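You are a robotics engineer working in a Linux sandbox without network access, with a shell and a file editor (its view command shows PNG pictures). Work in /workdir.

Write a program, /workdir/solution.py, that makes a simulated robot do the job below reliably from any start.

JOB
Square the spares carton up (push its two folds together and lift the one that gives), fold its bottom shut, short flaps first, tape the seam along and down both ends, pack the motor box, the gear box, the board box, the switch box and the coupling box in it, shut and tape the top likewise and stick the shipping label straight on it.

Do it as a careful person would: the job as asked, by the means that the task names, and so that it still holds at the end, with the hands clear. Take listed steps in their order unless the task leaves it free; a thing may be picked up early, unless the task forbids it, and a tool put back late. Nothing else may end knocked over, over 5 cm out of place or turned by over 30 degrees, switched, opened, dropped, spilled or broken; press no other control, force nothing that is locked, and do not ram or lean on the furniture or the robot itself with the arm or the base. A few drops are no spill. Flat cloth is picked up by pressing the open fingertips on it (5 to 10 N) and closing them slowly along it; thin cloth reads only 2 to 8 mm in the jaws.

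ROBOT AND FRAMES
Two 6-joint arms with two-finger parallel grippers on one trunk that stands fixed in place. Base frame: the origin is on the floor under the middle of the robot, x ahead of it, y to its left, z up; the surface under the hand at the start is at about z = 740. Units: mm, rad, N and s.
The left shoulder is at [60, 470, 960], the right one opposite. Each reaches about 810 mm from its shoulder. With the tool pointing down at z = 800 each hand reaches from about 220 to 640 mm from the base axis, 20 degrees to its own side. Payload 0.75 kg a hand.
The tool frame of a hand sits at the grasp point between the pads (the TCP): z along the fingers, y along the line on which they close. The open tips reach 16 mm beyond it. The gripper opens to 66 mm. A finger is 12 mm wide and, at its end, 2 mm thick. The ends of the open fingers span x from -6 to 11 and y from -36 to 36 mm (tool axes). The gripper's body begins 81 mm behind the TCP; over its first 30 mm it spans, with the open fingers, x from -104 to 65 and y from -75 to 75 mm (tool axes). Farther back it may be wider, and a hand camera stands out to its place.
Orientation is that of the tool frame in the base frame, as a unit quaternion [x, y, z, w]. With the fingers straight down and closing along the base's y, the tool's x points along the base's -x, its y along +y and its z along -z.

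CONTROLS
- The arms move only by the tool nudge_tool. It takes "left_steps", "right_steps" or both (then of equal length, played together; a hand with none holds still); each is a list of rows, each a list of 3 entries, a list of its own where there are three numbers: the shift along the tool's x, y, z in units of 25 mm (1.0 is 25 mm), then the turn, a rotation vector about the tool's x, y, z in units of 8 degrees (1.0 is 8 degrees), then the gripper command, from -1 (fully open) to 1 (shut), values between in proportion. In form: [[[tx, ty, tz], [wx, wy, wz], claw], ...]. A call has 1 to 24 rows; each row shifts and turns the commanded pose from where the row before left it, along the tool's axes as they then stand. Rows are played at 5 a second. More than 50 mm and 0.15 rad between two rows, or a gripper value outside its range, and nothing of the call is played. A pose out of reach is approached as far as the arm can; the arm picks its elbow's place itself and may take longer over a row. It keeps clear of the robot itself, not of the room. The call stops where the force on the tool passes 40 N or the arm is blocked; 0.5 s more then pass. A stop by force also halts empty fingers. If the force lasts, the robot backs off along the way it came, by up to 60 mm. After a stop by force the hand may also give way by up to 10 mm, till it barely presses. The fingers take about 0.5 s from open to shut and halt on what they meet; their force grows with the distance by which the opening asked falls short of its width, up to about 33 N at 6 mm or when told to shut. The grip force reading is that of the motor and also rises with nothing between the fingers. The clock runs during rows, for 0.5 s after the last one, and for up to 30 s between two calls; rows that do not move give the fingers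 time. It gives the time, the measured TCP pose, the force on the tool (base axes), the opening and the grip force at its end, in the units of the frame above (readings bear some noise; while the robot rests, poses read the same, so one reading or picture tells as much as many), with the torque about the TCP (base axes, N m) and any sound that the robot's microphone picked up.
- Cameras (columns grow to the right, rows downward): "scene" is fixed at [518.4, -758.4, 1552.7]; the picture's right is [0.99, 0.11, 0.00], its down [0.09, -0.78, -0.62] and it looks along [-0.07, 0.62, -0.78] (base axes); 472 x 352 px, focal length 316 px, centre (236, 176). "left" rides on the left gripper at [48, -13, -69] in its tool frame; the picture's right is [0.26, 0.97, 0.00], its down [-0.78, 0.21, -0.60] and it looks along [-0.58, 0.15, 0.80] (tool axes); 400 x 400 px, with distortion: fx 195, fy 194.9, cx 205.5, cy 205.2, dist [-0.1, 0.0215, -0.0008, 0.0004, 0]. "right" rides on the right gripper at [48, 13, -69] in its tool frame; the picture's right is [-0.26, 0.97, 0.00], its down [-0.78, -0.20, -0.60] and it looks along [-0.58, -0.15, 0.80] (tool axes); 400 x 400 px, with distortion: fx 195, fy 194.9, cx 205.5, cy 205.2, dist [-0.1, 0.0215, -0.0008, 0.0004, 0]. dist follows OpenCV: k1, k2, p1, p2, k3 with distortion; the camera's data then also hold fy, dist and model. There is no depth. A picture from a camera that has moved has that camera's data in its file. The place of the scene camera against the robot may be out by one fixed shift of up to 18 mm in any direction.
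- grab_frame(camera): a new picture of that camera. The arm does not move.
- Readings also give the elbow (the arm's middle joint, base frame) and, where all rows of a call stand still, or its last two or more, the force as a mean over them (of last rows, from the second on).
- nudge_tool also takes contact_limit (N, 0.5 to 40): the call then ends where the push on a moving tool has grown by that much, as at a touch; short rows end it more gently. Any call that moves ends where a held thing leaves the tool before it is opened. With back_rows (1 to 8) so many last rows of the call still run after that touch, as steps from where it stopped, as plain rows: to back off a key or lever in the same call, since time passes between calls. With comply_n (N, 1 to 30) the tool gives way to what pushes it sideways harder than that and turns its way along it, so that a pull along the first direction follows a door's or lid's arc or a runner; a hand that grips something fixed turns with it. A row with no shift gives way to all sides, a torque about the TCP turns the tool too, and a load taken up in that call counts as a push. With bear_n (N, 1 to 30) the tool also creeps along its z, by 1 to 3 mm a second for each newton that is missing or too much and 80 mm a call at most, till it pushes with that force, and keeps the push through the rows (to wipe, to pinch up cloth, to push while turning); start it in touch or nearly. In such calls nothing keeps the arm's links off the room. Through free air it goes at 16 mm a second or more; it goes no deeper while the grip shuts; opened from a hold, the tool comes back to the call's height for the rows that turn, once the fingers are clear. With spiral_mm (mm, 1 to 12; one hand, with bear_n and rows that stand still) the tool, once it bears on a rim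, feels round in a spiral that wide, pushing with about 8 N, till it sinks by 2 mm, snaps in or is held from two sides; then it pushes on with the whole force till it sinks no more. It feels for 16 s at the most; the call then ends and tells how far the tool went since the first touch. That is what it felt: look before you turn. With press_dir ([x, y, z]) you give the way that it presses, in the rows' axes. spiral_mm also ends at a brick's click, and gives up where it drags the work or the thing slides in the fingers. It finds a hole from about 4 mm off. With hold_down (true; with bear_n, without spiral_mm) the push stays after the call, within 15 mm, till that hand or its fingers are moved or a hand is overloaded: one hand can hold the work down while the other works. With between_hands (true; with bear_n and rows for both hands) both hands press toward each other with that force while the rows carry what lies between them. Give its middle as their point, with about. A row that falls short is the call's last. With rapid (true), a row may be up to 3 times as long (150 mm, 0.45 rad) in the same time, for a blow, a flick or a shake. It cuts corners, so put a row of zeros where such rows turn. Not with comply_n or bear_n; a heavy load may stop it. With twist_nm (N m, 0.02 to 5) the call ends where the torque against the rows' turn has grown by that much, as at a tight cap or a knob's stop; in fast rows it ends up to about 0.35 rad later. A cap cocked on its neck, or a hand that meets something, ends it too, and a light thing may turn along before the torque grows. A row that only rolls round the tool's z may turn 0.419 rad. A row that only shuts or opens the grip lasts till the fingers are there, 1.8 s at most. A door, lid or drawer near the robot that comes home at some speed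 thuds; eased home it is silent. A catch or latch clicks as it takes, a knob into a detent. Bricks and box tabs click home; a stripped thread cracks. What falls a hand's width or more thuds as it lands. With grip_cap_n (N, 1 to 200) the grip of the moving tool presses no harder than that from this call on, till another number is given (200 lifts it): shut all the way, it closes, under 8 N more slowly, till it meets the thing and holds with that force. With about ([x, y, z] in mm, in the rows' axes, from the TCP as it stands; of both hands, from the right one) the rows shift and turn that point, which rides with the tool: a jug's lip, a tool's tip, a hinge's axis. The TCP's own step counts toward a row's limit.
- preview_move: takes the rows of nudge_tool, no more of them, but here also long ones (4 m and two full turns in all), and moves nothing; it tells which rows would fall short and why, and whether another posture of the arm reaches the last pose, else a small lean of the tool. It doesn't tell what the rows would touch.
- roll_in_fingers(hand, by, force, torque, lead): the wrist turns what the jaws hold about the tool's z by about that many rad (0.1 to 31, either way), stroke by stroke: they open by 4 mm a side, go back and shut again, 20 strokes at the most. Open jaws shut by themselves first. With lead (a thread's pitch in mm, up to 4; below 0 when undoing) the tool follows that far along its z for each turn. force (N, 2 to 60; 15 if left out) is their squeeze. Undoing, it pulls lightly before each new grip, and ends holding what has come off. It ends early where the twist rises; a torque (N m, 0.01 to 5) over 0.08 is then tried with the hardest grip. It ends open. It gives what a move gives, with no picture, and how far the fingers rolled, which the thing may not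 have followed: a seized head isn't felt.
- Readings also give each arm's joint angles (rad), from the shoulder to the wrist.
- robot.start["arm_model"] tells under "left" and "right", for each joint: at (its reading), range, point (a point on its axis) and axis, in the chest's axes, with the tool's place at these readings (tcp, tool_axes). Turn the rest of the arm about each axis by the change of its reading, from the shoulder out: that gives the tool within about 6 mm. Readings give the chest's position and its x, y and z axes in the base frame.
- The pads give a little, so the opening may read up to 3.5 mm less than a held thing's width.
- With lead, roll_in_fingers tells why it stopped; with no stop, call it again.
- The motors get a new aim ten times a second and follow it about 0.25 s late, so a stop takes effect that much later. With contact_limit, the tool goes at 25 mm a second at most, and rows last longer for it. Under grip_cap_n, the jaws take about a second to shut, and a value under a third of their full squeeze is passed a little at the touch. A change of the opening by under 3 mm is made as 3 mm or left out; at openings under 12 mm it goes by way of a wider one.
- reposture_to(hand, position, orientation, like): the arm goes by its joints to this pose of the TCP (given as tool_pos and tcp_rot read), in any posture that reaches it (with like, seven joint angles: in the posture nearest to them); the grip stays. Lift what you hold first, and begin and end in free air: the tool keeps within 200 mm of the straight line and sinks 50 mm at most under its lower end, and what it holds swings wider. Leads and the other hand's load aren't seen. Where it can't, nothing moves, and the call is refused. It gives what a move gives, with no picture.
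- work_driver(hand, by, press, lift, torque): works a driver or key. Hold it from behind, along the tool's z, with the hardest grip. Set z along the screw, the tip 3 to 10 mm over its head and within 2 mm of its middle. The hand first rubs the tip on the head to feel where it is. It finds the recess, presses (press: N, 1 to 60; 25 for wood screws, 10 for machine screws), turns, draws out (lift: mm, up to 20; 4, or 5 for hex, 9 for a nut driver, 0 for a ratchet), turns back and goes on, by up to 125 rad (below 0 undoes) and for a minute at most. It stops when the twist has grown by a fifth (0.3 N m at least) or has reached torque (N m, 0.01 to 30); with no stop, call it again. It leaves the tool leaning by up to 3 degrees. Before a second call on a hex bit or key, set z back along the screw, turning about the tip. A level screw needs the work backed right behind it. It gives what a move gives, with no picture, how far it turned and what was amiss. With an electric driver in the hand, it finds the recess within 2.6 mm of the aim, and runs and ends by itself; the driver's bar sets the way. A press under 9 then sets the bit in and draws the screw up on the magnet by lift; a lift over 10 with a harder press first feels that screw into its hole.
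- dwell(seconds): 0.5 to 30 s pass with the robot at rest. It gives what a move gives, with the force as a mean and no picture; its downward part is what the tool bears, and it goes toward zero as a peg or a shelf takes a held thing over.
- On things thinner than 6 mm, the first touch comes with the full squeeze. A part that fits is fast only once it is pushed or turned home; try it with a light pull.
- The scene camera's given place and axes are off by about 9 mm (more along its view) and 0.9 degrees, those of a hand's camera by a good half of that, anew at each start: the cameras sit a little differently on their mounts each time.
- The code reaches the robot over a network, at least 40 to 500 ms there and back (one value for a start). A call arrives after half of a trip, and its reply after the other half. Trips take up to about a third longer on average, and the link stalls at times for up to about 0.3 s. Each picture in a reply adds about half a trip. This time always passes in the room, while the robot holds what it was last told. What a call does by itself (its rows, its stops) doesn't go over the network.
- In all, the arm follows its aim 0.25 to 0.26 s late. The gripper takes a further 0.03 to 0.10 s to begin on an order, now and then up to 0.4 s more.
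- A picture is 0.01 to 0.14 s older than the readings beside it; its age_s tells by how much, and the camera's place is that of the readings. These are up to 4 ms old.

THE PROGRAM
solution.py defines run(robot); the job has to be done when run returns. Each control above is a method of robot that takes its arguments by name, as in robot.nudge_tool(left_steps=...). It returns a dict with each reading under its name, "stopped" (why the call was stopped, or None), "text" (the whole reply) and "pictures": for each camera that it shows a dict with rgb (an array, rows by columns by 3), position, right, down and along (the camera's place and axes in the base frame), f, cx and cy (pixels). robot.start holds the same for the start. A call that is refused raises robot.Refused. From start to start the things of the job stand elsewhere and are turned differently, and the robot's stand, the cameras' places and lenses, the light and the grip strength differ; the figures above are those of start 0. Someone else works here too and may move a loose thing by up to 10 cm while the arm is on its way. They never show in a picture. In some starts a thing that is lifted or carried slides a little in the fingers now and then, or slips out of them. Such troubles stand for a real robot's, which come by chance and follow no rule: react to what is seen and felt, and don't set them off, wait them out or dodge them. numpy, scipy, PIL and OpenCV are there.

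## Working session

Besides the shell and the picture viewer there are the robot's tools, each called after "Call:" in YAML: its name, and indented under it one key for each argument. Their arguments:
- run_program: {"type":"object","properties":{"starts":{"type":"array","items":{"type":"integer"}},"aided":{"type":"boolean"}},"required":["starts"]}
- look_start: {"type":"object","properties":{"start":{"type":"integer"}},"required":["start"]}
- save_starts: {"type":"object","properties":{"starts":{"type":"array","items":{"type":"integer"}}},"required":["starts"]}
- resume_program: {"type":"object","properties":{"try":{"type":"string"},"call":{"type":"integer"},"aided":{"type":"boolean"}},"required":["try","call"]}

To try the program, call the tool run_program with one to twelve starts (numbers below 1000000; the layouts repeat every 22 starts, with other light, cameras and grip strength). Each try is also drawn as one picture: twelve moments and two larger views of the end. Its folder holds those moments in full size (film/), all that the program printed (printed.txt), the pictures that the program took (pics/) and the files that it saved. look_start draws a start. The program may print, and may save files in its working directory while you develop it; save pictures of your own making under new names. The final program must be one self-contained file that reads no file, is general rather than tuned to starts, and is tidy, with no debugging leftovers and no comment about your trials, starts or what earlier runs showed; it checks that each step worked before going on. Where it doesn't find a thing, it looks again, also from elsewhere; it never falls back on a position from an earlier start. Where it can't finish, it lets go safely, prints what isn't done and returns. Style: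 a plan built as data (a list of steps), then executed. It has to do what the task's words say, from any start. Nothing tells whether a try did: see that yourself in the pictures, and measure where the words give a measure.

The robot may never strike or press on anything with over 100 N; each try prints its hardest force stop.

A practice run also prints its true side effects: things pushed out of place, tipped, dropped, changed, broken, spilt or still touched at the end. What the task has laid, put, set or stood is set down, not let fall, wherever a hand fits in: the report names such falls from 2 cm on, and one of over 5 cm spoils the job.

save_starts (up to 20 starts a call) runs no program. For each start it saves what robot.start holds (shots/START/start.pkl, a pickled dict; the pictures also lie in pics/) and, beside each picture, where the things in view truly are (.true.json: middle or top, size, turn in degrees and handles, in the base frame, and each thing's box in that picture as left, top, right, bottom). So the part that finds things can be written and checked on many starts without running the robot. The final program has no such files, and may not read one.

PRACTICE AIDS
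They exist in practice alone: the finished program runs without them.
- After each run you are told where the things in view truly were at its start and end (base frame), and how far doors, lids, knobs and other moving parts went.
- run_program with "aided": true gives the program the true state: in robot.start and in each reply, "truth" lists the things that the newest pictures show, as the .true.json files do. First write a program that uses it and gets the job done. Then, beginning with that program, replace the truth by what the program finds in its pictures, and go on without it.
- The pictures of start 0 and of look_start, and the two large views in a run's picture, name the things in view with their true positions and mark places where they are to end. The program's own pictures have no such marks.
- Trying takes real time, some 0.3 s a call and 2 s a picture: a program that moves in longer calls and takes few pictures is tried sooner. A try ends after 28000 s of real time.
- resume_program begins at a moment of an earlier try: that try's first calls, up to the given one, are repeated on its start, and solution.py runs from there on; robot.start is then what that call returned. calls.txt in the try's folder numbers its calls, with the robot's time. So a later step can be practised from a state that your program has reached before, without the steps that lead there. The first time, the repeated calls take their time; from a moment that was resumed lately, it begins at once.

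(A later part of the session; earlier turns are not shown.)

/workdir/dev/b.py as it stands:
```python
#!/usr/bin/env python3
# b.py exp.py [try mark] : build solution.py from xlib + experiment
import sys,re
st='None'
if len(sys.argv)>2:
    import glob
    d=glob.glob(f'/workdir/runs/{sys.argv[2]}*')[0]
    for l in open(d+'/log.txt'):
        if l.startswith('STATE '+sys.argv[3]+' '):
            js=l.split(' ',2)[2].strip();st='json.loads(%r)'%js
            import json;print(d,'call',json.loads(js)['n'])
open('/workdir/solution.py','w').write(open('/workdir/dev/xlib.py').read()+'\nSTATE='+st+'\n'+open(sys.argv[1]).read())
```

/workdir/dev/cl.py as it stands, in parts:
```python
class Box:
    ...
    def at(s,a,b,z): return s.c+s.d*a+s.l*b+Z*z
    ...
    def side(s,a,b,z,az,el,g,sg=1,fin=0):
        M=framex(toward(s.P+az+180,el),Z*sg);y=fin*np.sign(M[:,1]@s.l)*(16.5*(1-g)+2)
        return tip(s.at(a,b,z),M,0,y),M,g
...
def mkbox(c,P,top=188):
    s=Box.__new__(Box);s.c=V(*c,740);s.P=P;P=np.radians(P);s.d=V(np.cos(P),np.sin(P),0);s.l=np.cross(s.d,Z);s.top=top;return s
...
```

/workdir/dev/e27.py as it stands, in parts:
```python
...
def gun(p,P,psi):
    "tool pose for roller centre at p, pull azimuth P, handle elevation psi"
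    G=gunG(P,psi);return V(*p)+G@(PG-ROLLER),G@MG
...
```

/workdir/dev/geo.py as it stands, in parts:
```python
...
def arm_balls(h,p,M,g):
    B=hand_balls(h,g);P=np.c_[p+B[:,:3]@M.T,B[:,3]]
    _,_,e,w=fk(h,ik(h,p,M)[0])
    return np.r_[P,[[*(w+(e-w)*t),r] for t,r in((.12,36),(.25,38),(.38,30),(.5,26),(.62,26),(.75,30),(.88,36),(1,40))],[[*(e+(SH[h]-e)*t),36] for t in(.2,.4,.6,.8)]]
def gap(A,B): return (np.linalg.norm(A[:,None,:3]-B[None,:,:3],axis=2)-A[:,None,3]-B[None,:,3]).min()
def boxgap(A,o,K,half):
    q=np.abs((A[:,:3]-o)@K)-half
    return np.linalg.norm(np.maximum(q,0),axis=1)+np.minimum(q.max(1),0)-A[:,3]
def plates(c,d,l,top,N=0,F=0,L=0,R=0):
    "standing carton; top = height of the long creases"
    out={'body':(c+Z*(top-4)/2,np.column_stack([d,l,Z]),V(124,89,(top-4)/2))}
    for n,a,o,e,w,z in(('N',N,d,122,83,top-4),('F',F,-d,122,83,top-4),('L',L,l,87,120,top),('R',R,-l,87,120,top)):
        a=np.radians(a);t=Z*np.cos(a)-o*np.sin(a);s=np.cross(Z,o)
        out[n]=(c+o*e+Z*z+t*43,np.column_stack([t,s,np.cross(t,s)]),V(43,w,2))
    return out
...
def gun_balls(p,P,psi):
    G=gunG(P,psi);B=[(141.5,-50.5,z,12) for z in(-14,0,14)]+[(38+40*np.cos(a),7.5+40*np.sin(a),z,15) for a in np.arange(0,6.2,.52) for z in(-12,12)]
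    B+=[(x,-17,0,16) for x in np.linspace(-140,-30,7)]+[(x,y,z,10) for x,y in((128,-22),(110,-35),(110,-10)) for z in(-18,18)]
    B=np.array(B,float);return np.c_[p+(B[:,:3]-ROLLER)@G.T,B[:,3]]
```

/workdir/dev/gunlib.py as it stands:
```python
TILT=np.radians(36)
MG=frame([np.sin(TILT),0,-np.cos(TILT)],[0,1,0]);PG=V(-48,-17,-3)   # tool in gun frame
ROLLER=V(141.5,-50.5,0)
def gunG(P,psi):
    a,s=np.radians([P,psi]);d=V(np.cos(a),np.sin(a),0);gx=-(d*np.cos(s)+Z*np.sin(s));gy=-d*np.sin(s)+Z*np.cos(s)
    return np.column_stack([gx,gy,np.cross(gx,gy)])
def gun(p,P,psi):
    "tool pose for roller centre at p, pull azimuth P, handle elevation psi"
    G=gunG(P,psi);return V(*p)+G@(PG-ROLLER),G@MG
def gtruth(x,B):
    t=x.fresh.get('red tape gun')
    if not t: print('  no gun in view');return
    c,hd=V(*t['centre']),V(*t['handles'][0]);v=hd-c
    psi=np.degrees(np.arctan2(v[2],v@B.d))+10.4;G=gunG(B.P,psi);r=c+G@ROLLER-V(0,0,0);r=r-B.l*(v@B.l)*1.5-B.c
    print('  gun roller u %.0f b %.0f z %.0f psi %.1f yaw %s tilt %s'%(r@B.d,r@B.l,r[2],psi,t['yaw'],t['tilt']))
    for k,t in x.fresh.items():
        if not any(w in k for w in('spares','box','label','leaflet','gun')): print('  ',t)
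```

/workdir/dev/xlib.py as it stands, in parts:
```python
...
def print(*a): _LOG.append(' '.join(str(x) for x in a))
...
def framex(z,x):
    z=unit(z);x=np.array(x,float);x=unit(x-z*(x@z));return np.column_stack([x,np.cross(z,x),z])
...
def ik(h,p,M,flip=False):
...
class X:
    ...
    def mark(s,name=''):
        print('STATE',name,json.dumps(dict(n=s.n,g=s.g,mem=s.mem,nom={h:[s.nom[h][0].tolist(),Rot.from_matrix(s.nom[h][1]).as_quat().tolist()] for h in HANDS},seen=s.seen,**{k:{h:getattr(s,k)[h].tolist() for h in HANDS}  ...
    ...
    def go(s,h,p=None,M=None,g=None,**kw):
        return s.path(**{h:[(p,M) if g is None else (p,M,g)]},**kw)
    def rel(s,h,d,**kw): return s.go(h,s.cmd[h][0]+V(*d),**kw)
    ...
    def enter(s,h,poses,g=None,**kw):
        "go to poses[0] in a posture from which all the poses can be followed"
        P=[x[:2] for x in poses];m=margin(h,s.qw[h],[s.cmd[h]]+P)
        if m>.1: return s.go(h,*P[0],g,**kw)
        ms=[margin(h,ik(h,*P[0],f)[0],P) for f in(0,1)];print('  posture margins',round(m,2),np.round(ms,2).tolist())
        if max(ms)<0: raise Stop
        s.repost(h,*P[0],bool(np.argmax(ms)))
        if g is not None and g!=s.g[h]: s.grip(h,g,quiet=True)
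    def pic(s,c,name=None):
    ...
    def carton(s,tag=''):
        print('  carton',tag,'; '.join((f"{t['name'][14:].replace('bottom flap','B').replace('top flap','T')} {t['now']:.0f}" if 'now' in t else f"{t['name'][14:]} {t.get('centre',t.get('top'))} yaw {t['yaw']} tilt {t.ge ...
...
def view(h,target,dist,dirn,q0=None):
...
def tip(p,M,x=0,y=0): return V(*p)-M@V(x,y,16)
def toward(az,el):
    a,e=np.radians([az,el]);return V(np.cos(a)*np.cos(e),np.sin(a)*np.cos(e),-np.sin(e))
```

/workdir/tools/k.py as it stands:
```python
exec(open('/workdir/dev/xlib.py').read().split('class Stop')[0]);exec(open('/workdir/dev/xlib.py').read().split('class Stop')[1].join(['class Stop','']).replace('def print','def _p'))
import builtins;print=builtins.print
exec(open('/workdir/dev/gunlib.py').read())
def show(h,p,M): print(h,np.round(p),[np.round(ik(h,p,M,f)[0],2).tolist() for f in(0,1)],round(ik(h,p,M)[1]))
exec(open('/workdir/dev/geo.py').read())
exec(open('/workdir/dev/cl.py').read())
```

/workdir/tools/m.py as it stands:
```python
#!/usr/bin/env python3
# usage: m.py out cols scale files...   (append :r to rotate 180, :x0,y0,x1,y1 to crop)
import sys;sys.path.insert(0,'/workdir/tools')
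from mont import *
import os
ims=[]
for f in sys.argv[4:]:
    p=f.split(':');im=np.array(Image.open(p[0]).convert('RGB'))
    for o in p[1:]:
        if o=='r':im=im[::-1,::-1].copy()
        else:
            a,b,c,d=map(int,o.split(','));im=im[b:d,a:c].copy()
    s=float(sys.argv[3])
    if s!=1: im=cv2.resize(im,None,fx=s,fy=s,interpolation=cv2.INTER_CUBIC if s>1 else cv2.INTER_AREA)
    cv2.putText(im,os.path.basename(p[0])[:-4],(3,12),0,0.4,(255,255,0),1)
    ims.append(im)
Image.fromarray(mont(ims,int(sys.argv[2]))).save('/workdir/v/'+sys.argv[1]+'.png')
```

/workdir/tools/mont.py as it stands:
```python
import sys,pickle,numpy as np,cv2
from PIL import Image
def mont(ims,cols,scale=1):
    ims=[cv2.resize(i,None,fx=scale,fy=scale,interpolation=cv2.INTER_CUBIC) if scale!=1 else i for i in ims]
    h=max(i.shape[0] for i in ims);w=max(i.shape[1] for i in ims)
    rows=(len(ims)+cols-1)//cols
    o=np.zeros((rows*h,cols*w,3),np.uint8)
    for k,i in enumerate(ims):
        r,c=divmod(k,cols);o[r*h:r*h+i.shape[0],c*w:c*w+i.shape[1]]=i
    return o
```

Call:
resume_program:
  try: "053_start1"
  call: 222
  aided: true

```text
start 1: the program ran to its end; ended at 297 s after 22 calls; force stops 0; side effects: sc carton back bottom is still touched; sc carton front bottom is still touched; sc gun is still touched; picture: runs/055_start1/film.png
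truly, at the start (base frame, mm): motor box middle [375.0, 85.0, 763.0], turned -87.0 degrees; spares carton inside top [445.0, -125.0, 828.0], turned -90.0 degrees; gear box middle [424.0, 287.0, 756.0], turned 179.0 degrees; board box middle [484.0, 161.0, 751.0], turned 162.0 degrees; switch box middle [553.0, 245.0, 753.0], turned -156.0 degrees; coupling box middle [508.0, 78.0, 755.0], turned 30.0 degrees; shipping label middle [645.0, 175.0, 815.0], turned -90.0 degrees; spares carton left bottom flap middle [400.0, -90.0, 749.0], turned to 0.0 degrees (shut 90.0, open 0.0); spares carton front bottom flap middle [396.0, -125.0, 742.0], turned to 0.0 degrees (shut 90.0, open 0.0); spares carton left wall middle [490.0, -90.0, 749.0], turned to 2.0 degrees (shut 90.0, open 0.0); spares carton back bottom flap middle [396.0, -295.0, 752.0], turned to 0.0 degrees (shut 90.0, open 0.0); spares carton right bottom flap middle [400.0, -330.0, 745.0], turned to -0.0 degrees (shut 90.0, open 0.0); spares carton back wall middle [490.0, -295.0, 752.0], turned to 178.0 degrees (shut 90.0, open 0.0); spares carton left top flap middle [580.0, -90.0, 749.0], turned to 0.0 degrees (shut 90.0, open 0.0); spares carton front top flap middle [584.0, -125.0, 742.0], turned to 0.0 degrees (shut 90.0, open 0.0); spares carton right wall middle [490.0, -330.0, 745.0], turned to 2.0 degrees (shut 90.0, open 0.0)
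truly, at the end (base frame, mm): spares carton middle [401.0, -204.0, 876.0], turned -57.0 degrees; motor box middle [375.0, 85.0, 763.0], turned -87.0 degrees; spares carton inside top [474.0, -157.0, 921.0], turned -57.0 degrees; gear box middle [424.0, 287.0, 756.0], turned 179.0 degrees; shipping label middle [645.0, 175.0, 815.0], turned -90.0 degrees; spares carton left bottom flap middle [431.0, -89.0, 923.0], turned to 90.0 degrees (shut 90.0, open 0.0); red tape gun middle [477.0, -169.0, 1087.0], turned -47.0 degrees; spares carton back bottom flap middle [509.0, -130.0, 927.0], turned to 90.2 degrees (shut 90.0, open 0.0); spares carton left wall middle [407.0, -53.0, 876.0], turned to 91.2 degrees (shut 90.0, open 0.0); spares carton front bottom flap middle [437.0, -181.0, 927.0], turned to 90.3 degrees (shut 90.0, open 0.0); spares carton right bottom flap middle [515.0, -222.0, 923.0], turned to 90.0 degrees (shut 90.0, open 0.0); spares carton front top flap middle [403.0, -203.0, 783.0], turned to 3.3 degrees (shut 90.0, open 0.0); spares carton right wall middle [539.0, -258.0, 876.0], turned to 91.2 degrees (shut 90.0, open 0.0); spares carton right top flap middle [539.0, -258.0, 786.0], turned to -0.0 degrees (shut 90.0, open 0.0); label feeder middle [671.0, 175.0, 777.0], turned -90.0 degrees
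truly, parts that move: spares carton left bottom flap turns from 90 (shut) to 0 (open) degrees: 0 at the start, 0 to 90 on the way, 90 at the end; spares carton front bottom flap turns from 90 (shut) to 0 (open) degrees: 0 at the start, 0 to 90.3 on the way, 90.3 at the end; spares carton left wall turns from 90 (shut) to 0 (open) degrees: 2 at the start, 2 to 91.3 on the way, 91.2 at the end; spares carton back bottom flap turns from 90 (shut) to 0 (open) degrees: 0 at the start, 0 to 90.3 on the way, 90.2 at the end; spares carton right bottom flap turns from 90 (shut) to 0 (open) degrees: -0 at the start, -0 to 90 on the way, 90 at the end; spares carton back wall turns from 90 (shut) to 0 (open) degrees: 178 at the start, 178 to 178 on the way, 178 at the end; spares carton left top flap turns from 90 (shut) to 0 (open) degrees: 0 at the start, 0 to 0 on the way, 0 at the end; spares carton front top flap turns from 90 (shut) to 0 (open) degrees: 0 at the start, 0 to 3.3 on the way, 3.3 at the end
```

```bash
cd /workdir; dev/p 055 220; python3 tools/m.py a 5 2.2 $(for i in 0 1 2 3 4 5 6 7 8 9; do echo runs/055_start1/s$i.png:180,120,310,250; done)
```

```text
/workdir/runs/055_start1
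  box [ 474.  -155.5  740. ] 122.8
#224 l at [439.8 -88.6 938.9] e [ 6.5 -4.3 21. ] r [-2.2 -0.9  0.5] F [ 1.9 -0.6 13.8] g 65.6 
#225 r at [ 526.5 -258.8 1065.5] e [ 0.6 -0.4 -0.5] r [ 0.1 -0.5  0.3] F [10.5  6.5 -2.9] g 21.8 
  gun roller u -137 b 2 z 144 psi 73.2 yaw -47.0 tilt 92
   c [402.0, -204.0, 876.0]
#227 r at [ 524.6 -259.7 1064.7] e [ 3.4 -8.6 -1.7] r [-1.1 -0.5 -0.4] F [ 9.8  0.9 -6.9] g 21.8 
  gun roller u -136 b -3 z 144 psi 73.2 yaw -50.0 tilt 92
   c [401.0, -204.0, 876.0]
#229 r at [ 524.  -258.5 1064.9] e [  6.  -12.5  -1.5] r [-1.3 -0.6 -0.6] F [11.1  0.4 -6.1] g 21.8 
  gun roller u -135 b -5 z 144 psi 73.0 yaw -50.0 tilt 92
   c [401.0, -204.0, 876.0]
#231 r at [ 523.2 -257.5 1064.6] e [  8.4 -16.5  -1.8] r [-1.5 -0.7 -1. ] F [14.9  0.6 -5.4] g 21.8 
  gun roller u -136 b -5 z 144 psi 72.3 yaw -50.0 tilt 92
   c [401.0, -204.0, 876.0]
#233 r at [ 520.6 -254.4 1067.4] e [  9.  -18.4   1. ] r [-1.7 -1.  -1. ] F [12.4 -0.6 -5.2] g 21.8 
  gun roller u -133 b -5 z 146 psi 72.3 yaw -50.0 tilt 92
   c [400.0, -204.0, 877.0]
#235 r at [ 518.4 -248.  1092.8] e [  8.6 -14.9   1.7] r [-1.6 -1.1 -0.6] F [  5.2  -2.1 -11. ] g 22.0 
   >> heard: rip
  gun roller u -134 b 0 z 172 psi 69.7 yaw -48.0 tilt 93
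   c [400.0, -203.0, 877.0]
#237 r at [ 510.6 -233.1 1119.4] e [ 4.1 -5.   7.9] r [-0.  -1.7  0.2] F [ 3.9 -1.8 -7.8] g 22.0 
   >> heard: rip
  gun roller u -124 b 8 z 200 psi 67.5 yaw -44.0 tilt 95
   c [401.0, -204.0, 876.0]
#239 r at [ 492.4 -205.3 1115.4] e [0.4 0.5 8.4] r [ 0.2 -1.2  1. ] F [ 0.5 -1.2  3.4] g 21.9 
  gun roller u -106 b 8 z 201 psi 62.6 yaw -46.0 tilt 94
   c [401.0, -204.0, 876.0]
#241 r at [ 478.2 -183.  1110.5] e [ 1.1 -0.6 11.7] r [-0.  -1.8  1.1] F [ 0.6 -3.7  4.7] g 21.9 
   >> heard: rip
  gun roller u -91 b 9 z 201 psi 58.4 yaw -47.0 tilt 94
   c [401.0, -204.0, 876.0]
#243 r at [ 453.4 -142.  1109.5] e [ 1.5  1.5 13. ] r [ 0.9 -1.4  1. ] F [-4.8 -7.9 -1.7] g 21.9 
   >> heard: rip
  gun roller u -47 b 8 z 201 psi 57.2 yaw -47.0 tilt 94
   c [401.0, -204.0, 876.0]
```

View /workdir/v/a.png

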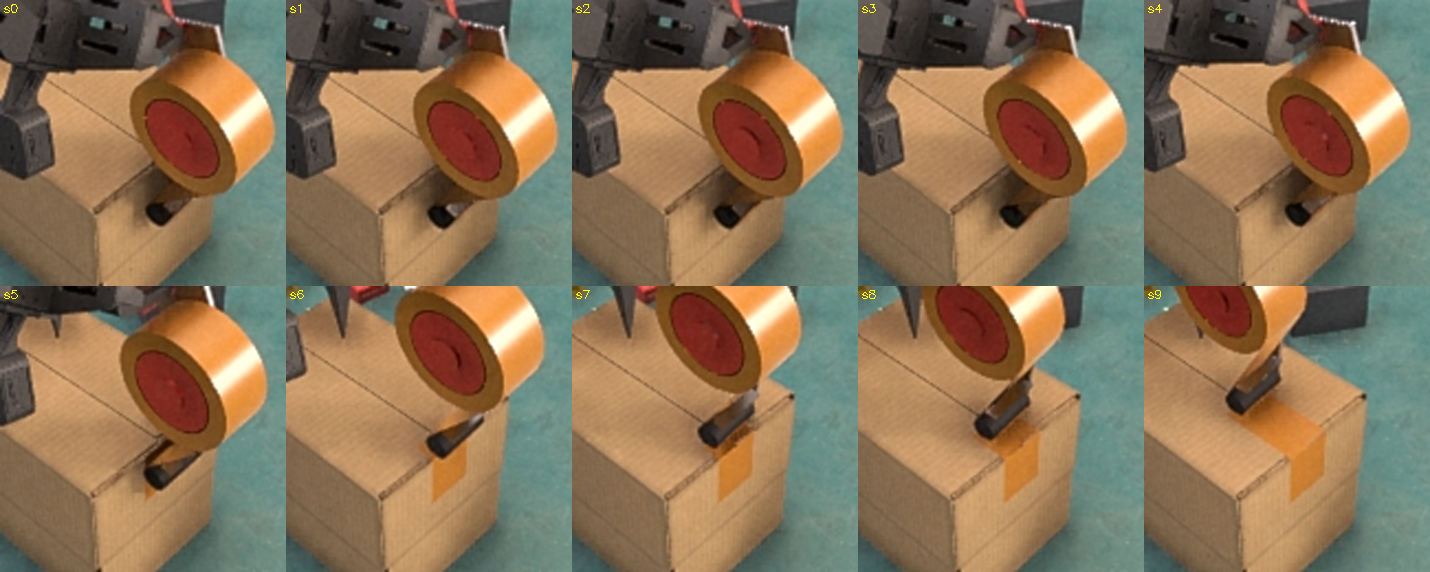

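```bash
cd /workdir
cat >> dev/cl.py <<'E'
def _edge(s,a,b,z,az,el,xs=-1):
    M=framex(toward(s.P+az+180,el),np.cross(toward(s.P+az,0),Z)*xs);return tip(s.at(a,b,z),M),M,1
Box.edge=_edge
E
cat > /tmp/g2.py <<'E'
exec(open('tools/k.py').read())
import builtins;print=builtins.print
B=mkbox((475,-154),123)
for xs in(-1,1):
  for az,el in((-30,40),(-40,35)):
    Lp=B.edge(60,62,189,az,el,xs);A=arm_balls('left',*Lp);q,dd=ik('left',*Lp[:2]);print(xs,az,el,np.round(q,2).tolist(),round(dd))
    for u,z,psi in ((-45,201,58),(40,201,50),(110,201,40),(136,185,30),(136,115,28),(136,115,50)):
        p,M=gun(B.at(u,0,z),123,psi);q,dd=ik('right',p,M,True);print('  ',u,z,psi,np.round(q,2).tolist(),round(dd),round(gap(arm_balls('right',p,M,.3),A)),round(gap(gun_balls(B.at(u,0,z),123,psi),A)),[round(boxgap(arm_balls('right',p,M,.3),*plates(B.c,B.d,B.l,192)['body']).min())])
E
python3 /tmp/g2.py
```

```text
-1 -30 40 [-0.72, 0.88, 0.81, -0.76, 0.91, -0.46] 577
   -45 201 58 [0.92, 0.09, 1.6, 2.21, -0.78, 0.51] 463 90 89 [166]
   40 201 50 [1.18, 0.28, 1.4, 2.05, -1.05, 0.62] 500 71 35 [155]
   110 201 40 [1.36, 0.57, 1.05, 1.96, -1.29, 0.54] 551 72 13 [169]
   136 185 30 [1.44, 0.8, 0.82, 1.86, -1.42, 0.45] 576 68 15 [174]
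   136 115 28 [1.45, 0.89, 0.93, 1.82, -1.38, 0.61] 566 101 23 [145]
   136 115 50 [1.34, 0.56, 1.25, 1.98, -1.14, 0.83] 523 73 11 [119]
-1 -40 35 [-0.67, 1.0, 0.64, -0.91, 1.08, -0.28] 591
   -45 201 58 [0.92, 0.09, 1.6, 2.21, -0.78, 0.51] 463 103 100 [166]
   40 201 50 [1.18, 0.28, 1.4, 2.05, -1.05, 0.62] 500 82 37 [155]
   110 201 40 [1.36, 0.57, 1.05, 1.96, -1.29, 0.54] 551 98 31 [169]
   136 185 30 [1.44, 0.8, 0.82, 1.86, -1.42, 0.45] 576 93 28 [174]
   136 115 28 [1.45, 0.89, 0.93, 1.82, -1.38, 0.61] 566 106 33 [145]
   136 115 50 [1.34, 0.56, 1.25, 1.98, -1.14, 0.83] 523 80 29 [119]
1 -30 40 [-0.72, 0.88, 0.81, -0.76, 0.91, 2.68] 577
   -45 201 58 [0.92, 0.09, 1.6, 2.21, -0.78, 0.51] 463 90 89 [166]
   40 201 50 [1.18, 0.28, 1.4, 2.05, -1.05, 0.62] 500 68 35 [155]
   110 201 40 [1.36, 0.57, 1.05, 1.96, -1.29, 0.54] 551 56 -12 [169]
   136 185 30 [1.44, 0.8, 0.82, 1.86, -1.42, 0.45] 576 68 -11 [174]
   136 115 28 [1.45, 0.89, 0.93, 1.82, -1.38, 0.61] 566 68 -10 [145]
   136 115 50 [1.34, 0.56, 1.25, 1.98, -1.14, 0.83] 523 15 -15 [119]
1 -40 35 [-0.67, 1.0, 0.64, -0.91, 1.08, 2.86] 591
   -45 201 58 [0.92, 0.09, 1.6, 2.21, -0.78, 0.51] 463 103 100 [166]
   40 201 50 [1.18, 0.28, 1.4, 2.05, -1.05, 0.62] 500 82 38 [155]
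   110 201 40 [1.36, 0.57, 1.05, 1.96, -1.29, 0.54] 551 70 16 [169]
   136 185 30 [1.44, 0.8, 0.82, 1.86, -1.42, 0.45] 576 79 12 [174]
   136 115 28 [1.45, 0.89, 0.93, 1.82, -1.38, 0.61] 566 70 11 [145]
   136 115 50 [1.34, 0.56, 1.25, 1.98, -1.14, 0.83] 523 33 10 [119]
```

```bash
cd /workdir; cat dev/cl.py dev/gunlib.py > dev/e28.py; cat >> dev/e28.py <<'E'
def main(x):
    x.pic('scene');B=Box(x);d,l=B.d,B.l;h='right'
    T=lambda u,z,psi,b=-20:gun(B.at(u,b,z),B.P,psi)
    x.go('left',*B.side(80,0,225,-20,38,-1,-1),v=10);x.pic('scene');x.carton()
    x.go('left',*B.edge(70,62,225,-35,38));x.go('left',*B.edge(70,62,170,-35,38),v=8);x.mark('side')
    for i,s in enumerate(((30,178,50),(100,178,40),(122,176,32),(122,160,30,-15),(118,135,28,-12),(118,108,28,-12),(118,108,38,-12),(118,108,48,-12),(122,108,58,-12),(160,108,50,-12))):
        x.go(h,*T(*s),v=8);x.pic('scene',f's{i}');gtruth(x,B);x.carton();x.mark(f's{i}')
    x.go(h,*T(170,260,40));x.go('left',*view('left',B.at(124,0,150),250,B.d+B.l*.5+Z*.3));x.pic('left','n');x.pic('scene','z')
E
python3 dev/b.py dev/e28.py 055 s9
```

```text
/workdir/runs/055_start1 call 244
```

Call:
resume_program:
  try: "055_start1"
  call: 244
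  aided: true

```text
start 1: the program ran to its end; ended at 326 s after 25 calls; force stops 0; side effects: sc carton back bottom is still touched; sc gun is still touched; picture: runs/056_start1/film.png
truly, at the start (base frame, mm): motor box middle [375.0, 85.0, 763.0], turned -87.0 degrees; spares carton inside top [445.0, -125.0, 828.0], turned -90.0 degrees; gear box middle [424.0, 287.0, 756.0], turned 179.0 degrees; board box middle [484.0, 161.0, 751.0], turned 162.0 degrees; switch box middle [553.0, 245.0, 753.0], turned -156.0 degrees; coupling box middle [508.0, 78.0, 755.0], turned 30.0 degrees; shipping label middle [645.0, 175.0, 815.0], turned -90.0 degrees; spares carton left bottom flap middle [400.0, -90.0, 749.0], turned to 0.0 degrees (shut 90.0, open 0.0); spares carton front bottom flap middle [396.0, -125.0, 742.0], turned to 0.0 degrees (shut 90.0, open 0.0); spares carton left wall middle [490.0, -90.0, 749.0], turned to 2.0 degrees (shut 90.0, open 0.0); spares carton back bottom flap middle [396.0, -295.0, 752.0], turned to 0.0 degrees (shut 90.0, open 0.0); spares carton right bottom flap middle [400.0, -330.0, 745.0], turned to -0.0 degrees (shut 90.0, open 0.0); spares carton back wall middle [490.0, -295.0, 752.0], turned to 178.0 degrees (shut 90.0, open 0.0); spares carton left top flap middle [580.0, -90.0, 749.0], turned to 0.0 degrees (shut 90.0, open 0.0); spares carton front top flap middle [584.0, -125.0, 742.0], turned to 0.0 degrees (shut 90.0, open 0.0); spares carton right wall middle [490.0, -330.0, 745.0], turned to 2.0 degrees (shut 90.0, open 0.0)
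truly, at the end (base frame, mm): spares carton middle [401.0, -204.0, 876.0], turned -57.0 degrees; spares carton inside top [474.0, -157.0, 921.0], turned -57.0 degrees; gear box middle [424.0, 287.0, 756.0], turned 179.0 degrees; switch box middle [553.0, 245.0, 753.0], turned -156.0 degrees; shipping label middle [645.0, 175.0, 815.0], turned -90.0 degrees; red tape gun middle [346.0, 29.0, 999.0], turned -53.0 degrees; spares carton left bottom flap middle [431.0, -89.0, 923.0], turned to 90.0 degrees (shut 90.0, open 0.0); spares carton back bottom flap middle [509.0, -130.0, 927.0], turned to 90.3 degrees (shut 90.0, open 0.0); spares carton left wall middle [407.0, -53.0, 876.0], turned to 91.1 degrees (shut 90.0, open 0.0); spares carton front bottom flap middle [438.0, -181.0, 927.0], turned to 90.2 degrees (shut 90.0, open 0.0); spares carton right bottom flap middle [515.0, -222.0, 923.0], turned to 90.0 degrees (shut 90.0, open 0.0); spares carton left top flap middle [407.0, -53.0, 786.0], turned to -0.0 degrees (shut 90.0, open 0.0); spares carton right wall middle [540.0, -258.0, 876.0], turned to 91.1 degrees (shut 90.0, open 0.0); spares carton front top flap middle [403.0, -203.0, 783.0], turned to 3.1 degrees (shut 90.0, open 0.0); spares carton right top flap middle [539.0, -258.0, 786.0], turned to -0.0 degrees (shut 90.0, open 0.0); label feeder middle [671.0, 175.0, 777.0], turned -90.0 degrees
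truly, parts that move: spares carton left bottom flap turns from 90 (shut) to 0 (open) degrees: 0 at the start, 0 to 90 on the way, 90 at the end; spares carton front bottom flap turns from 90 (shut) to 0 (open) degrees: 0 at the start, 0 to 90.3 on the way, 90.2 at the end; spares carton left wall turns from 90 (shut) to 0 (open) degrees: 2 at the start, 2 to 91.3 on the way, 91.1 at the end; spares carton back bottom flap turns from 90 (shut) to 0 (open) degrees: 0 at the start, 0 to 90.3 on the way, 90.3 at the end; spares carton right bottom flap turns from 90 (shut) to 0 (open) degrees: -0 at the start, -0 to 90 on the way, 90 at the end; spares carton back wall turns from 90 (shut) to 0 (open) degrees: 178 at the start, 178 to 178 on the way, 178 at the end; spares carton left top flap turns from 90 (shut) to 0 (open) degrees: 0 at the start, 0 to 0 on the way, -0 at the end; spares carton front top flap turns from 90 (shut) to 0 (open) degrees: 0 at the start, 0 to 3.3 on the way, 3.1 at the end
```

```bash
cd /workdir; dev/p 056 220; python3 tools/m.py a 5 1.8 $(for i in 0 1 2 3 4 5 6 7 8 9; do echo runs/056_start1/s$i.png:130,70,290,230; done)
```

```text
/workdir/runs/056_start1
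  box [ 473.  -155.5  740. ] 122.8
#246 l at [429.  -76.3 971.5] e [ 2.1 -0.3 -3.4] r [0.7 0.3 0.1] F [ 1.6 -1.7 -4.7] g 65.6 
  carton   [401.0, -204.0, 876.0] yaw -57.0 tilt 90; back B 90; front B 90; front T 3; left B 90; left wall 91; right B 90; right wall 91
#248 l at [488.9 -50.6 968.7] e [ 1.2 -0.1 -6.1] r [ 0.5  0.4 -0.1] F [-17.   13.6  -2. ] g 0.0 
#249 l at [491.5 -52.8 933.4] e [ 3.8 -2.3 13.5] r [-1.8 -0.1  0.3] F [ 6.4 -3.5 13. ] g 0.0 
#250 r at [ 393.4  -55.7 1097.7] e [ 3.   2.9 13. ] r [ 0.7 -1.3  1.1] F [-3.2 -8.8 -0.5] g 21.9 
   >> heard: rip, rip
  gun roller u 34 b 4 z 201 psi 48.7 yaw -49.0 tilt 94
  carton   [401.0, -204.0, 876.0] yaw -57.0 tilt 90; back B 90; front B 90; front T 3; left B 90; left wall 91; right B 90; right wall 91
#252 r at [ 340.3   25.8 1078.2] e [ 2.7  2.5 12.7] r [ 0.4 -1.1  1.6] F [ -0.7 -12.6   0.5] g 21.9 
   >> heard: rip, rip
  gun roller u 106 b 3 z 201 psi 38.9 yaw -50.0 tilt 93
  carton   [401.0, -204.0, 876.0] yaw -57.0 tilt 90; back B 90; front B 90; front T 3; left B 90; left wall 91; right B 90; right wall 91
#254 r at [ 313.7   61.7 1043.3] e [-1.6  3.7 -1.5] r [1.1 0.8 1.1] F [ -1.3 -16.1  -5.4] g 21.9 
  gun roller u 136 b -2 z 179 psi 32.6 yaw -52.0 tilt 91
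  carton   [401.0, -204.0, 876.0] yaw -57.0 tilt 90; back B 90; front B 90; front T 3; left B 90; left wall 91; right B 90; right wall 91
#256 r at [ 315.6   68.1 1023.8] e [-1.5  3.7  0. ] r [1.  1.1 1.1] F [ -1.2 -15.8  -3.2] g 21.9 
  gun roller u 136 b 2 z 165 psi 30.8 yaw -52.0 tilt 91
  carton   [401.0, -204.0, 876.0] yaw -57.0 tilt 90; back B 90; front B 90; front T 3; left B 90; left wall 91; right B 90; right wall 91
#258 r at [315.3  70.9 990.7] e [-4.2  4.6 -2.8] r [1.  1.4 1.3] F [-0.8  0.3  0.2] g 21.9 
  gun roller u 136 b 2 z 135 psi 28.9 yaw -53.0 tilt 91
  carton   [401.0, -204.0, 876.0] yaw -57.0 tilt 90; back B 90; front B 90; front T 3; left B 90; left wall 91; right B 90; right wall 91
#260 r at [315.3  71.  962.9] e [-4.2  4.7 -3.6] r [0.8 1.5 1.2] F [0.  0.7 0.8] g 21.9 
  gun roller u 136 b 2 z 108 psi 28.9 yaw -53.0 tilt 91
  carton   [401.0, -204.0, 876.0] yaw -57.0 tilt 90; back B 90; front B 90; front T 3; left B 90; left wall 91; right B 90; right wall 91
#262 r at [326.2  52.2 988. ] e [-5.7  5.2 -3.1] r [1.1 1.1 1.4] F [ 0.9 14.4 -8.2] g 21.9 
  gun roller u 137 b 1 z 108 psi 39.5 yaw -52.0 tilt 91
  carton   [401.0, -204.0, 876.0] yaw -57.0 tilt 90; back B 90; front B 90; front T 3; left B 90; left wall 91; right B 90; right wall 91
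#264 r at [ 338.1   33.7 1011.1] e [-8.3  9.1 -0.1] r [1.2 1.  1.7] F [ 1.  17.4 -5.1] g 21.9 
  gun roller u 140 b 3 z 115 psi 49.1 yaw -51.0 tilt 92
  carton   [401.0, -204.0, 876.0] yaw -57.0 tilt 90; back B 90; front B 90; front T 3; left B 90; left wall 91; right B 90; right wall 91
#266 r at [ 345.1   15.  1031.4] e [-15.3  12.3   4.9] r [1.7 0.6 2.6] F [-1.1 15.8 -2.6] g 21.8 
  gun roller u 151 b -2 z 120 psi 59.9 yaw -49.0 tilt 92
  carton   [401.0, -204.0, 876.0] yaw -57.0 tilt 90; back B 90; front B 90; front T 3; left B 90; left wall 91; right B 90; right wall 91
#268 r at [ 325.4   58.5 1016.6] e [-1.4  3.5  1.9] r [1.  0.8 0.8] F [ -2.1 -14.9  -4.8] g 21.8 
  gun roller u 177 b -0 z 116 psi 52.1 yaw -53.0 tilt 92
  carton   [401.0, -204.0, 876.0] yaw -57.0 tilt 90; back B 90; front B 90; front T 3; left B 90; left wall 91; right B 90; right wall 91
UNREACHABLE right [ 299.7   82.2 1147.5] 603.4192124274621 [1.47, 0.83, 0.38, 1.99, -1.56, 0.2]
stopped
```

View /workdir/v/a.png

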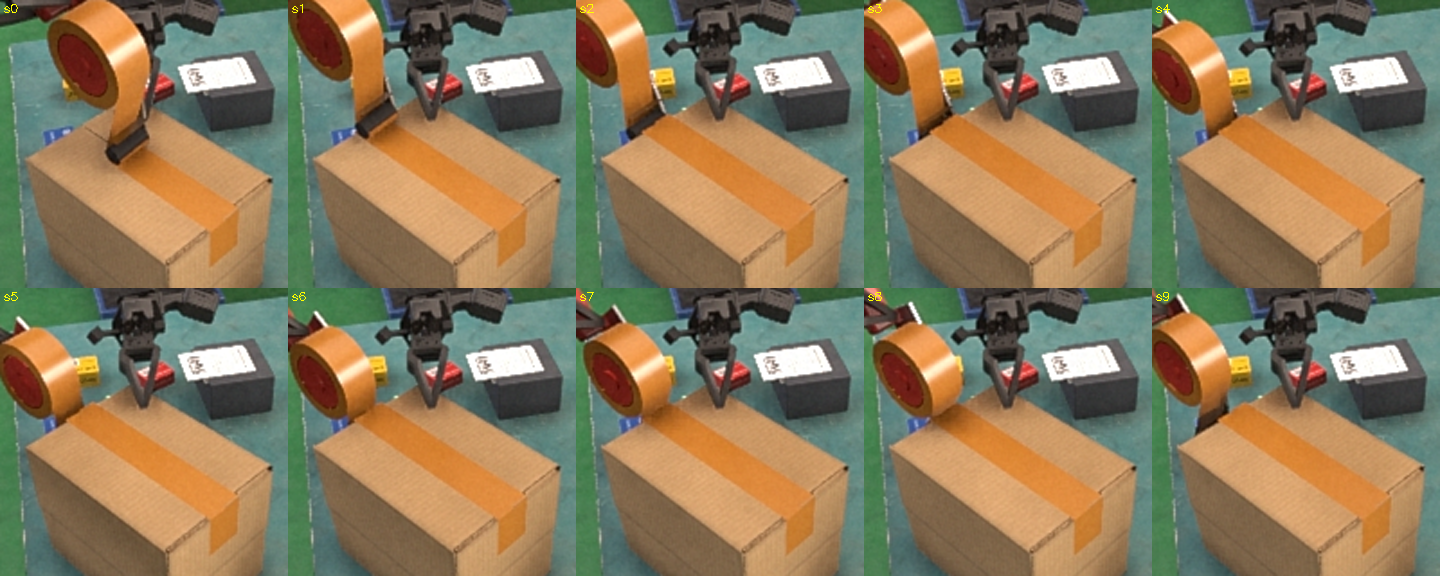

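```bash
cd /workdir; cat dev/cl.py dev/gunlib.py > dev/e29.py; cat >> dev/e29.py <<'E'
def main(x):
    x.pic('scene');B=Box(x);d,l=B.d,B.l;h='right'
    T=lambda u,z,psi,b=-20:gun(B.at(u,b,z),B.P,psi)
    x.go(h,*T(160,240,55));x.go(h,*T(-40,260,60));x.rel('left',[-20,60,60])
    p,M=view('left',B.at(124,0,170),200,B.d+B.l*.5+Z*.3);x.enter('left',[(p,M)],g=-1);x.pic('left','n');x.pic('scene','z')
E
python3 dev/b.py dev/e29.py 056 s9
```

```text
/workdir/runs/056_start1 call 269
```

Call:
resume_program:
  try: "056_start1"
  call: 269
  aided: true

```text
start 1: the program ran to its end; ended at 335 s after 7 calls; force stops 0; side effects: sc gun is still touched; picture: runs/057_start1/film.png
truly, at the start (base frame, mm): motor box middle [375.0, 85.0, 763.0], turned -87.0 degrees; spares carton inside top [445.0, -125.0, 828.0], turned -90.0 degrees; gear box middle [424.0, 287.0, 756.0], turned 179.0 degrees; board box middle [484.0, 161.0, 751.0], turned 162.0 degrees; switch box middle [553.0, 245.0, 753.0], turned -156.0 degrees; coupling box middle [508.0, 78.0, 755.0], turned 30.0 degrees; shipping label middle [645.0, 175.0, 815.0], turned -90.0 degrees; spares carton left bottom flap middle [400.0, -90.0, 749.0], turned to 0.0 degrees (shut 90.0, open 0.0); spares carton front bottom flap middle [396.0, -125.0, 742.0], turned to 0.0 degrees (shut 90.0, open 0.0); spares carton left wall middle [490.0, -90.0, 749.0], turned to 2.0 degrees (shut 90.0, open 0.0); spares carton back bottom flap middle [396.0, -295.0, 752.0], turned to 0.0 degrees (shut 90.0, open 0.0); spares carton right bottom flap middle [400.0, -330.0, 745.0], turned to -0.0 degrees (shut 90.0, open 0.0); spares carton back wall middle [490.0, -295.0, 752.0], turned to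 178.0 degrees (shut 90.0, open 0.0); spares carton left top flap middle [580.0, -90.0, 749.0], turned to 0.0 degrees (shut 90.0, open 0.0); spares carton front top flap middle [584.0, -125.0, 742.0], turned to 0.0 degrees (shut 90.0, open 0.0); spares carton right wall middle [490.0, -330.0, 745.0], turned to 2.0 degrees (shut 90.0, open 0.0)
truly, at the end (base frame, mm): spares carton middle [400.0, -203.0, 876.0], turned -57.0 degrees; motor box middle [375.0, 85.0, 763.0], turned -87.0 degrees; spares carton inside top [473.0, -156.0, 921.0], turned -57.0 degrees; gear box middle [424.0, 287.0, 756.0], turned 179.0 degrees; switch box middle [553.0, 245.0, 753.0], turned -156.0 degrees; shipping label middle [645.0, 175.0, 815.0], turned -90.0 degrees; red tape gun middle [466.0, -170.0, 1156.0], turned -51.0 degrees; spares carton left wall middle [405.0, -52.0, 876.0], turned to 91.1 degrees (shut 90.0, open 0.0); spares carton left bottom flap middle [429.0, -88.0, 923.0], turned to 90.0 degrees (shut 90.0, open 0.0); spares carton left top flap middle [405.0, -52.0, 787.0], turned to -0.0 degrees (shut 90.0, open 0.0); spares carton back bottom flap middle [507.0, -129.0, 927.0], turned to 90.3 degrees (shut 90.0, open 0.0); spares carton back wall middle [543.0, -105.0, 876.0], turned to 88.9 degrees (shut 90.0, open 0.0); spares carton front bottom flap middle [436.0, -180.0, 927.0], turned to 90.2 degrees (shut 90.0, open 0.0); spares carton back top flap middle [542.0, -106.0, 783.0], turned to 2.0 degrees (shut 90.0, open 0.0); spares carton right bottom flap middle [514.0, -220.0, 923.0], turned to 90.0 degrees (shut 90.0, open 0.0); spares carton front top flap middle [401.0, -202.0, 783.0], turned to 2.0 degrees (shut 90.0, open 0.0)
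truly, parts that move: spares carton left bottom flap turns from 90 (shut) to 0 (open) degrees: 0 at the start, 0 to 90 on the way, 90 at the end; spares carton front bottom flap turns from 90 (shut) to 0 (open) degrees: 0 at the start, 0 to 90.3 on the way, 90.2 at the end; spares carton left wall turns from 90 (shut) to 0 (open) degrees: 2 at the start, 2 to 91.2 on the way, 91.1 at the end; spares carton back bottom flap turns from 90 (shut) to 0 (open) degrees: 0 at the start, 0 to 90.3 on the way, 90.3 at the end; spares carton right bottom flap turns from 90 (shut) to 0 (open) degrees: -0 at the start, -0 to 90 on the way, 90 at the end; spares carton back wall turns from 90 (shut) to 0 (open) degrees: 178 at the start, 88.9 to 178 on the way, 88.9 at the end; spares carton left top flap turns from 90 (shut) to 0 (open) degrees: 0 at the start, 0 to 0 on the way, -0 at the end; spares carton front top flap turns from 90 (shut) to 0 (open) degrees: 0 at the start, 0 to 3.3 on the way, 2 at the end
```

```bash
cd /workdir; dev/p 057 220; python3 tools/m.py a 2 1.8 runs/057_start1/n.png runs/057_start1/z.png
```

```text
/workdir/runs/057_start1
  box [ 473.  -155.5  740. ] 122.8
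#271 r at [ 325.1   42.3 1158. ] e [-3.   4.2  3.6] r [0.8 0.1 0.9] F [ 0.1  2.2 -8.7] g 21.8 
#272 r at [ 444.4 -143.4 1180.7] e [-0.4 -0.3 -0.2] r [ 0.4 -0.2  0.1] F [ 6.8 10.9  0.8] g 21.8 
   >> heard: snap
#273 l at [469.1  10.6 974.5] e [ 1.4  1.1 -5.4] r [0.2 0.4 0. ] F [ 13.3 -10.1  -0.5] g 0.0 
#274 l at [405.9  61.2 939.4] e [-0.4  0.5 -3.8] r [ 0.6  0.6 -0.1] F [10.4 -8.2 -2. ] g 66.0 
```

View /workdir/v/a.png

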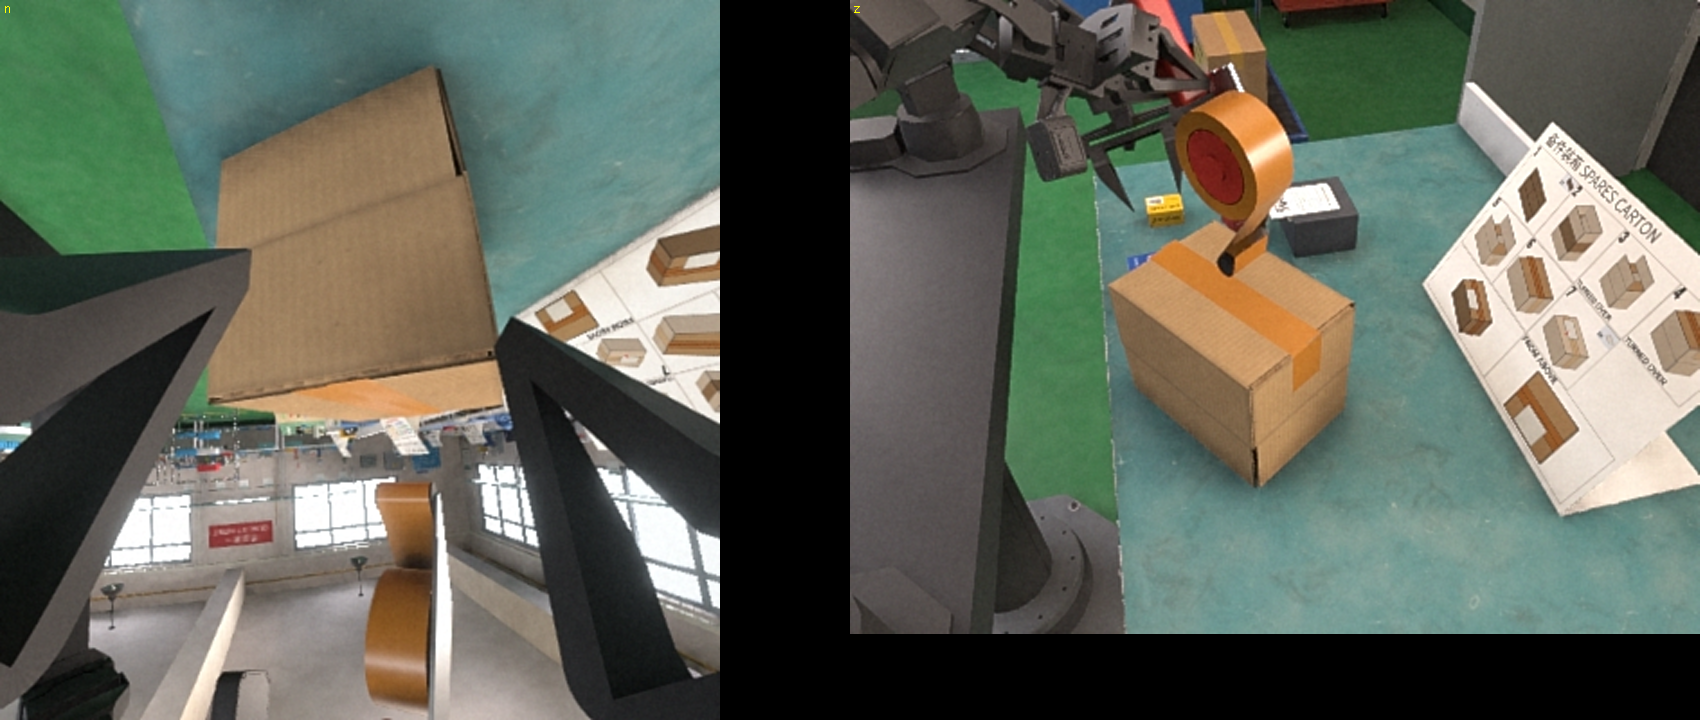

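```bash
cd /workdir
cat dev/cl.py dev/gunlib.py > dev/e30.py; cat >> dev/e30.py <<'E'
def main(x):
    x.pic('scene');B=Box(x);d,l=B.d,B.l;h='right'
    T=lambda u,z,psi,b=-20:gun(B.at(u,b,z),B.P,psi)
    for i,s in enumerate(((114,176,34),(118,170,30,-16),(112,160,28,-14),(106,150,28,-12),(104,135,28,-12),(104,120,28,-12))):
        x.go(h,*T(*s),v=6);x.pic('scene');gtruth(x,B);x.carton()
    x.mark('down')
    for i,s in enumerate(((104,120,36,-12),(104,120,44,-12),(104,120,52,-12),(110,120,60,-12),(110,100,60,-12),(140,100,60,-12),(170,100,60,-12),(200,100,60,-12),(200,140,60,-12),(200,180,62,-12))):
        x.go(h,*T(*s),v=8);x.pic('scene',f's{i}');gtruth(x,B)
E
python3 dev/b.py dev/e30.py 056 s1
```

```text
/workdir/runs/056_start1 call 253
```

Call:
resume_program:
  try: "056_start1"
  call: 253
  aided: true

```text
start 1: the program ran to its end; ended at 337 s after 33 calls; force stops 0; side effects: sc carton back bottom is still touched; sc gun is still touched; picture: runs/058_start1/film.png
truly, at the start (base frame, mm): motor box middle [375.0, 85.0, 763.0], turned -87.0 degrees; spares carton inside top [445.0, -125.0, 828.0], turned -90.0 degrees; gear box middle [424.0, 287.0, 756.0], turned 179.0 degrees; board box middle [484.0, 161.0, 751.0], turned 162.0 degrees; switch box middle [553.0, 245.0, 753.0], turned -156.0 degrees; coupling box middle [508.0, 78.0, 755.0], turned 30.0 degrees; shipping label middle [645.0, 175.0, 815.0], turned -90.0 degrees; spares carton left bottom flap middle [400.0, -90.0, 749.0], turned to 0.0 degrees (shut 90.0, open 0.0); spares carton front bottom flap middle [396.0, -125.0, 742.0], turned to 0.0 degrees (shut 90.0, open 0.0); spares carton left wall middle [490.0, -90.0, 749.0], turned to 2.0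 degrees (shut 90.0, open 0.0); spares carton back bottom flap middle [396.0, -295.0, 752.0], turned to 0.0 degrees (shut 90.0, open 0.0); spares carton right bottom flap middle [400.0, -330.0, 745.0], turned to -0.0 degrees (shut 90.0, open 0.0); spares carton back wall middle [490.0, -295.0, 752.0], turned to 178.0 degrees (shut 90.0, open 0.0); spares carton left top flap middle [580.0, -90.0, 749.0], turned to 0.0 degrees (shut 90.0, open 0.0); spares carton front top flap middle [584.0, -125.0, 742.0], turned to 0.0 degrees (shut 90.0, open 0.0); spares carton right wall middle [490.0, -330.0, 745.0], turned to 2.0 degrees (shut 90.0, open 0.0)
truly, at the end (base frame, mm): spares carton middle [401.0, -204.0, 876.0], turned -57.0 degrees; motor box middle [375.0, 85.0, 763.0], turned -87.0 degrees; spares carton inside top [474.0, -157.0, 921.0], turned -57.0 degrees; gear box middle [424.0, 287.0, 756.0], turned 179.0 degrees; switch box middle [553.0, 245.0, 753.0], turned -156.0 degrees; shipping label middle [645.0, 175.0, 815.0], turned -90.0 degrees; red tape gun middle [341.0, 34.0, 1080.0], turned -57.0 degrees; spares carton left bottom flap middle [431.0, -89.0, 923.0], turned to 90.0 degrees (shut 90.0, open 0.0); spares carton back bottom flap middle [509.0, -130.0, 927.0], turned to 90.3 degrees (shut 90.0, open 0.0); spares carton left wall middle [407.0, -53.0, 876.0], turned to 91.1 degrees (shut 90.0, open 0.0); spares carton front bottom flap middle [438.0, -181.0, 927.0], turned to 90.2 degrees (shut 90.0, open 0.0); spares carton right bottom flap middle [515.0, -222.0, 923.0], turned to 90.0 degrees (shut 90.0, open 0.0); spares carton left top flap middle [407.0, -53.0, 786.0], turned to -0.0 degrees (shut 90.0, open 0.0); spares carton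 right wall middle [540.0, -258.0, 876.0], turned to 91.1 degrees (shut 90.0, open 0.0); spares carton front top flap middle [403.0, -203.0, 783.0], turned to 3.0 degrees (shut 90.0, open 0.0); spares carton right top flap middle [539.0, -258.0, 786.0], turned to -0.0 degrees (shut 90.0, open 0.0)
truly, parts that move: spares carton left bottom flap turns from 90 (shut) to 0 (open) degrees: 0 at the start, 0 to 90 on the way, 90 at the end; spares carton front bottom flap turns from 90 (shut) to 0 (open) degrees: 0 at the start, 0 to 90.3 on the way, 90.2 at the end; spares carton left wall turns from 90 (shut) to 0 (open) degrees: 2 at the start, 2 to 91.2 on the way, 91.1 at the end; spares carton back bottom flap turns from 90 (shut) to 0 (open) degrees: 0 at the start, 0 to 90.3 on the way, 90.3 at the end; spares carton right bottom flap turns from 90 (shut) to 0 (open) degrees: -0 at the start, -0 to 90 on the way, 90 at the end; spares carton back wall turns from 90 (shut) to 0 (open) degrees: 178 at the start, 178 to 178 on the way, 178 at the end; spares carton left top flap turns from 90 (shut) to 0 (open) degrees: 0 at the start, 0 to 0 on the way, -0 at the end; spares carton front top flap turns from 90 (shut) to 0 (open) degrees: 0 at the start, 0 to 3.3 on the way, 3 at the end
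```

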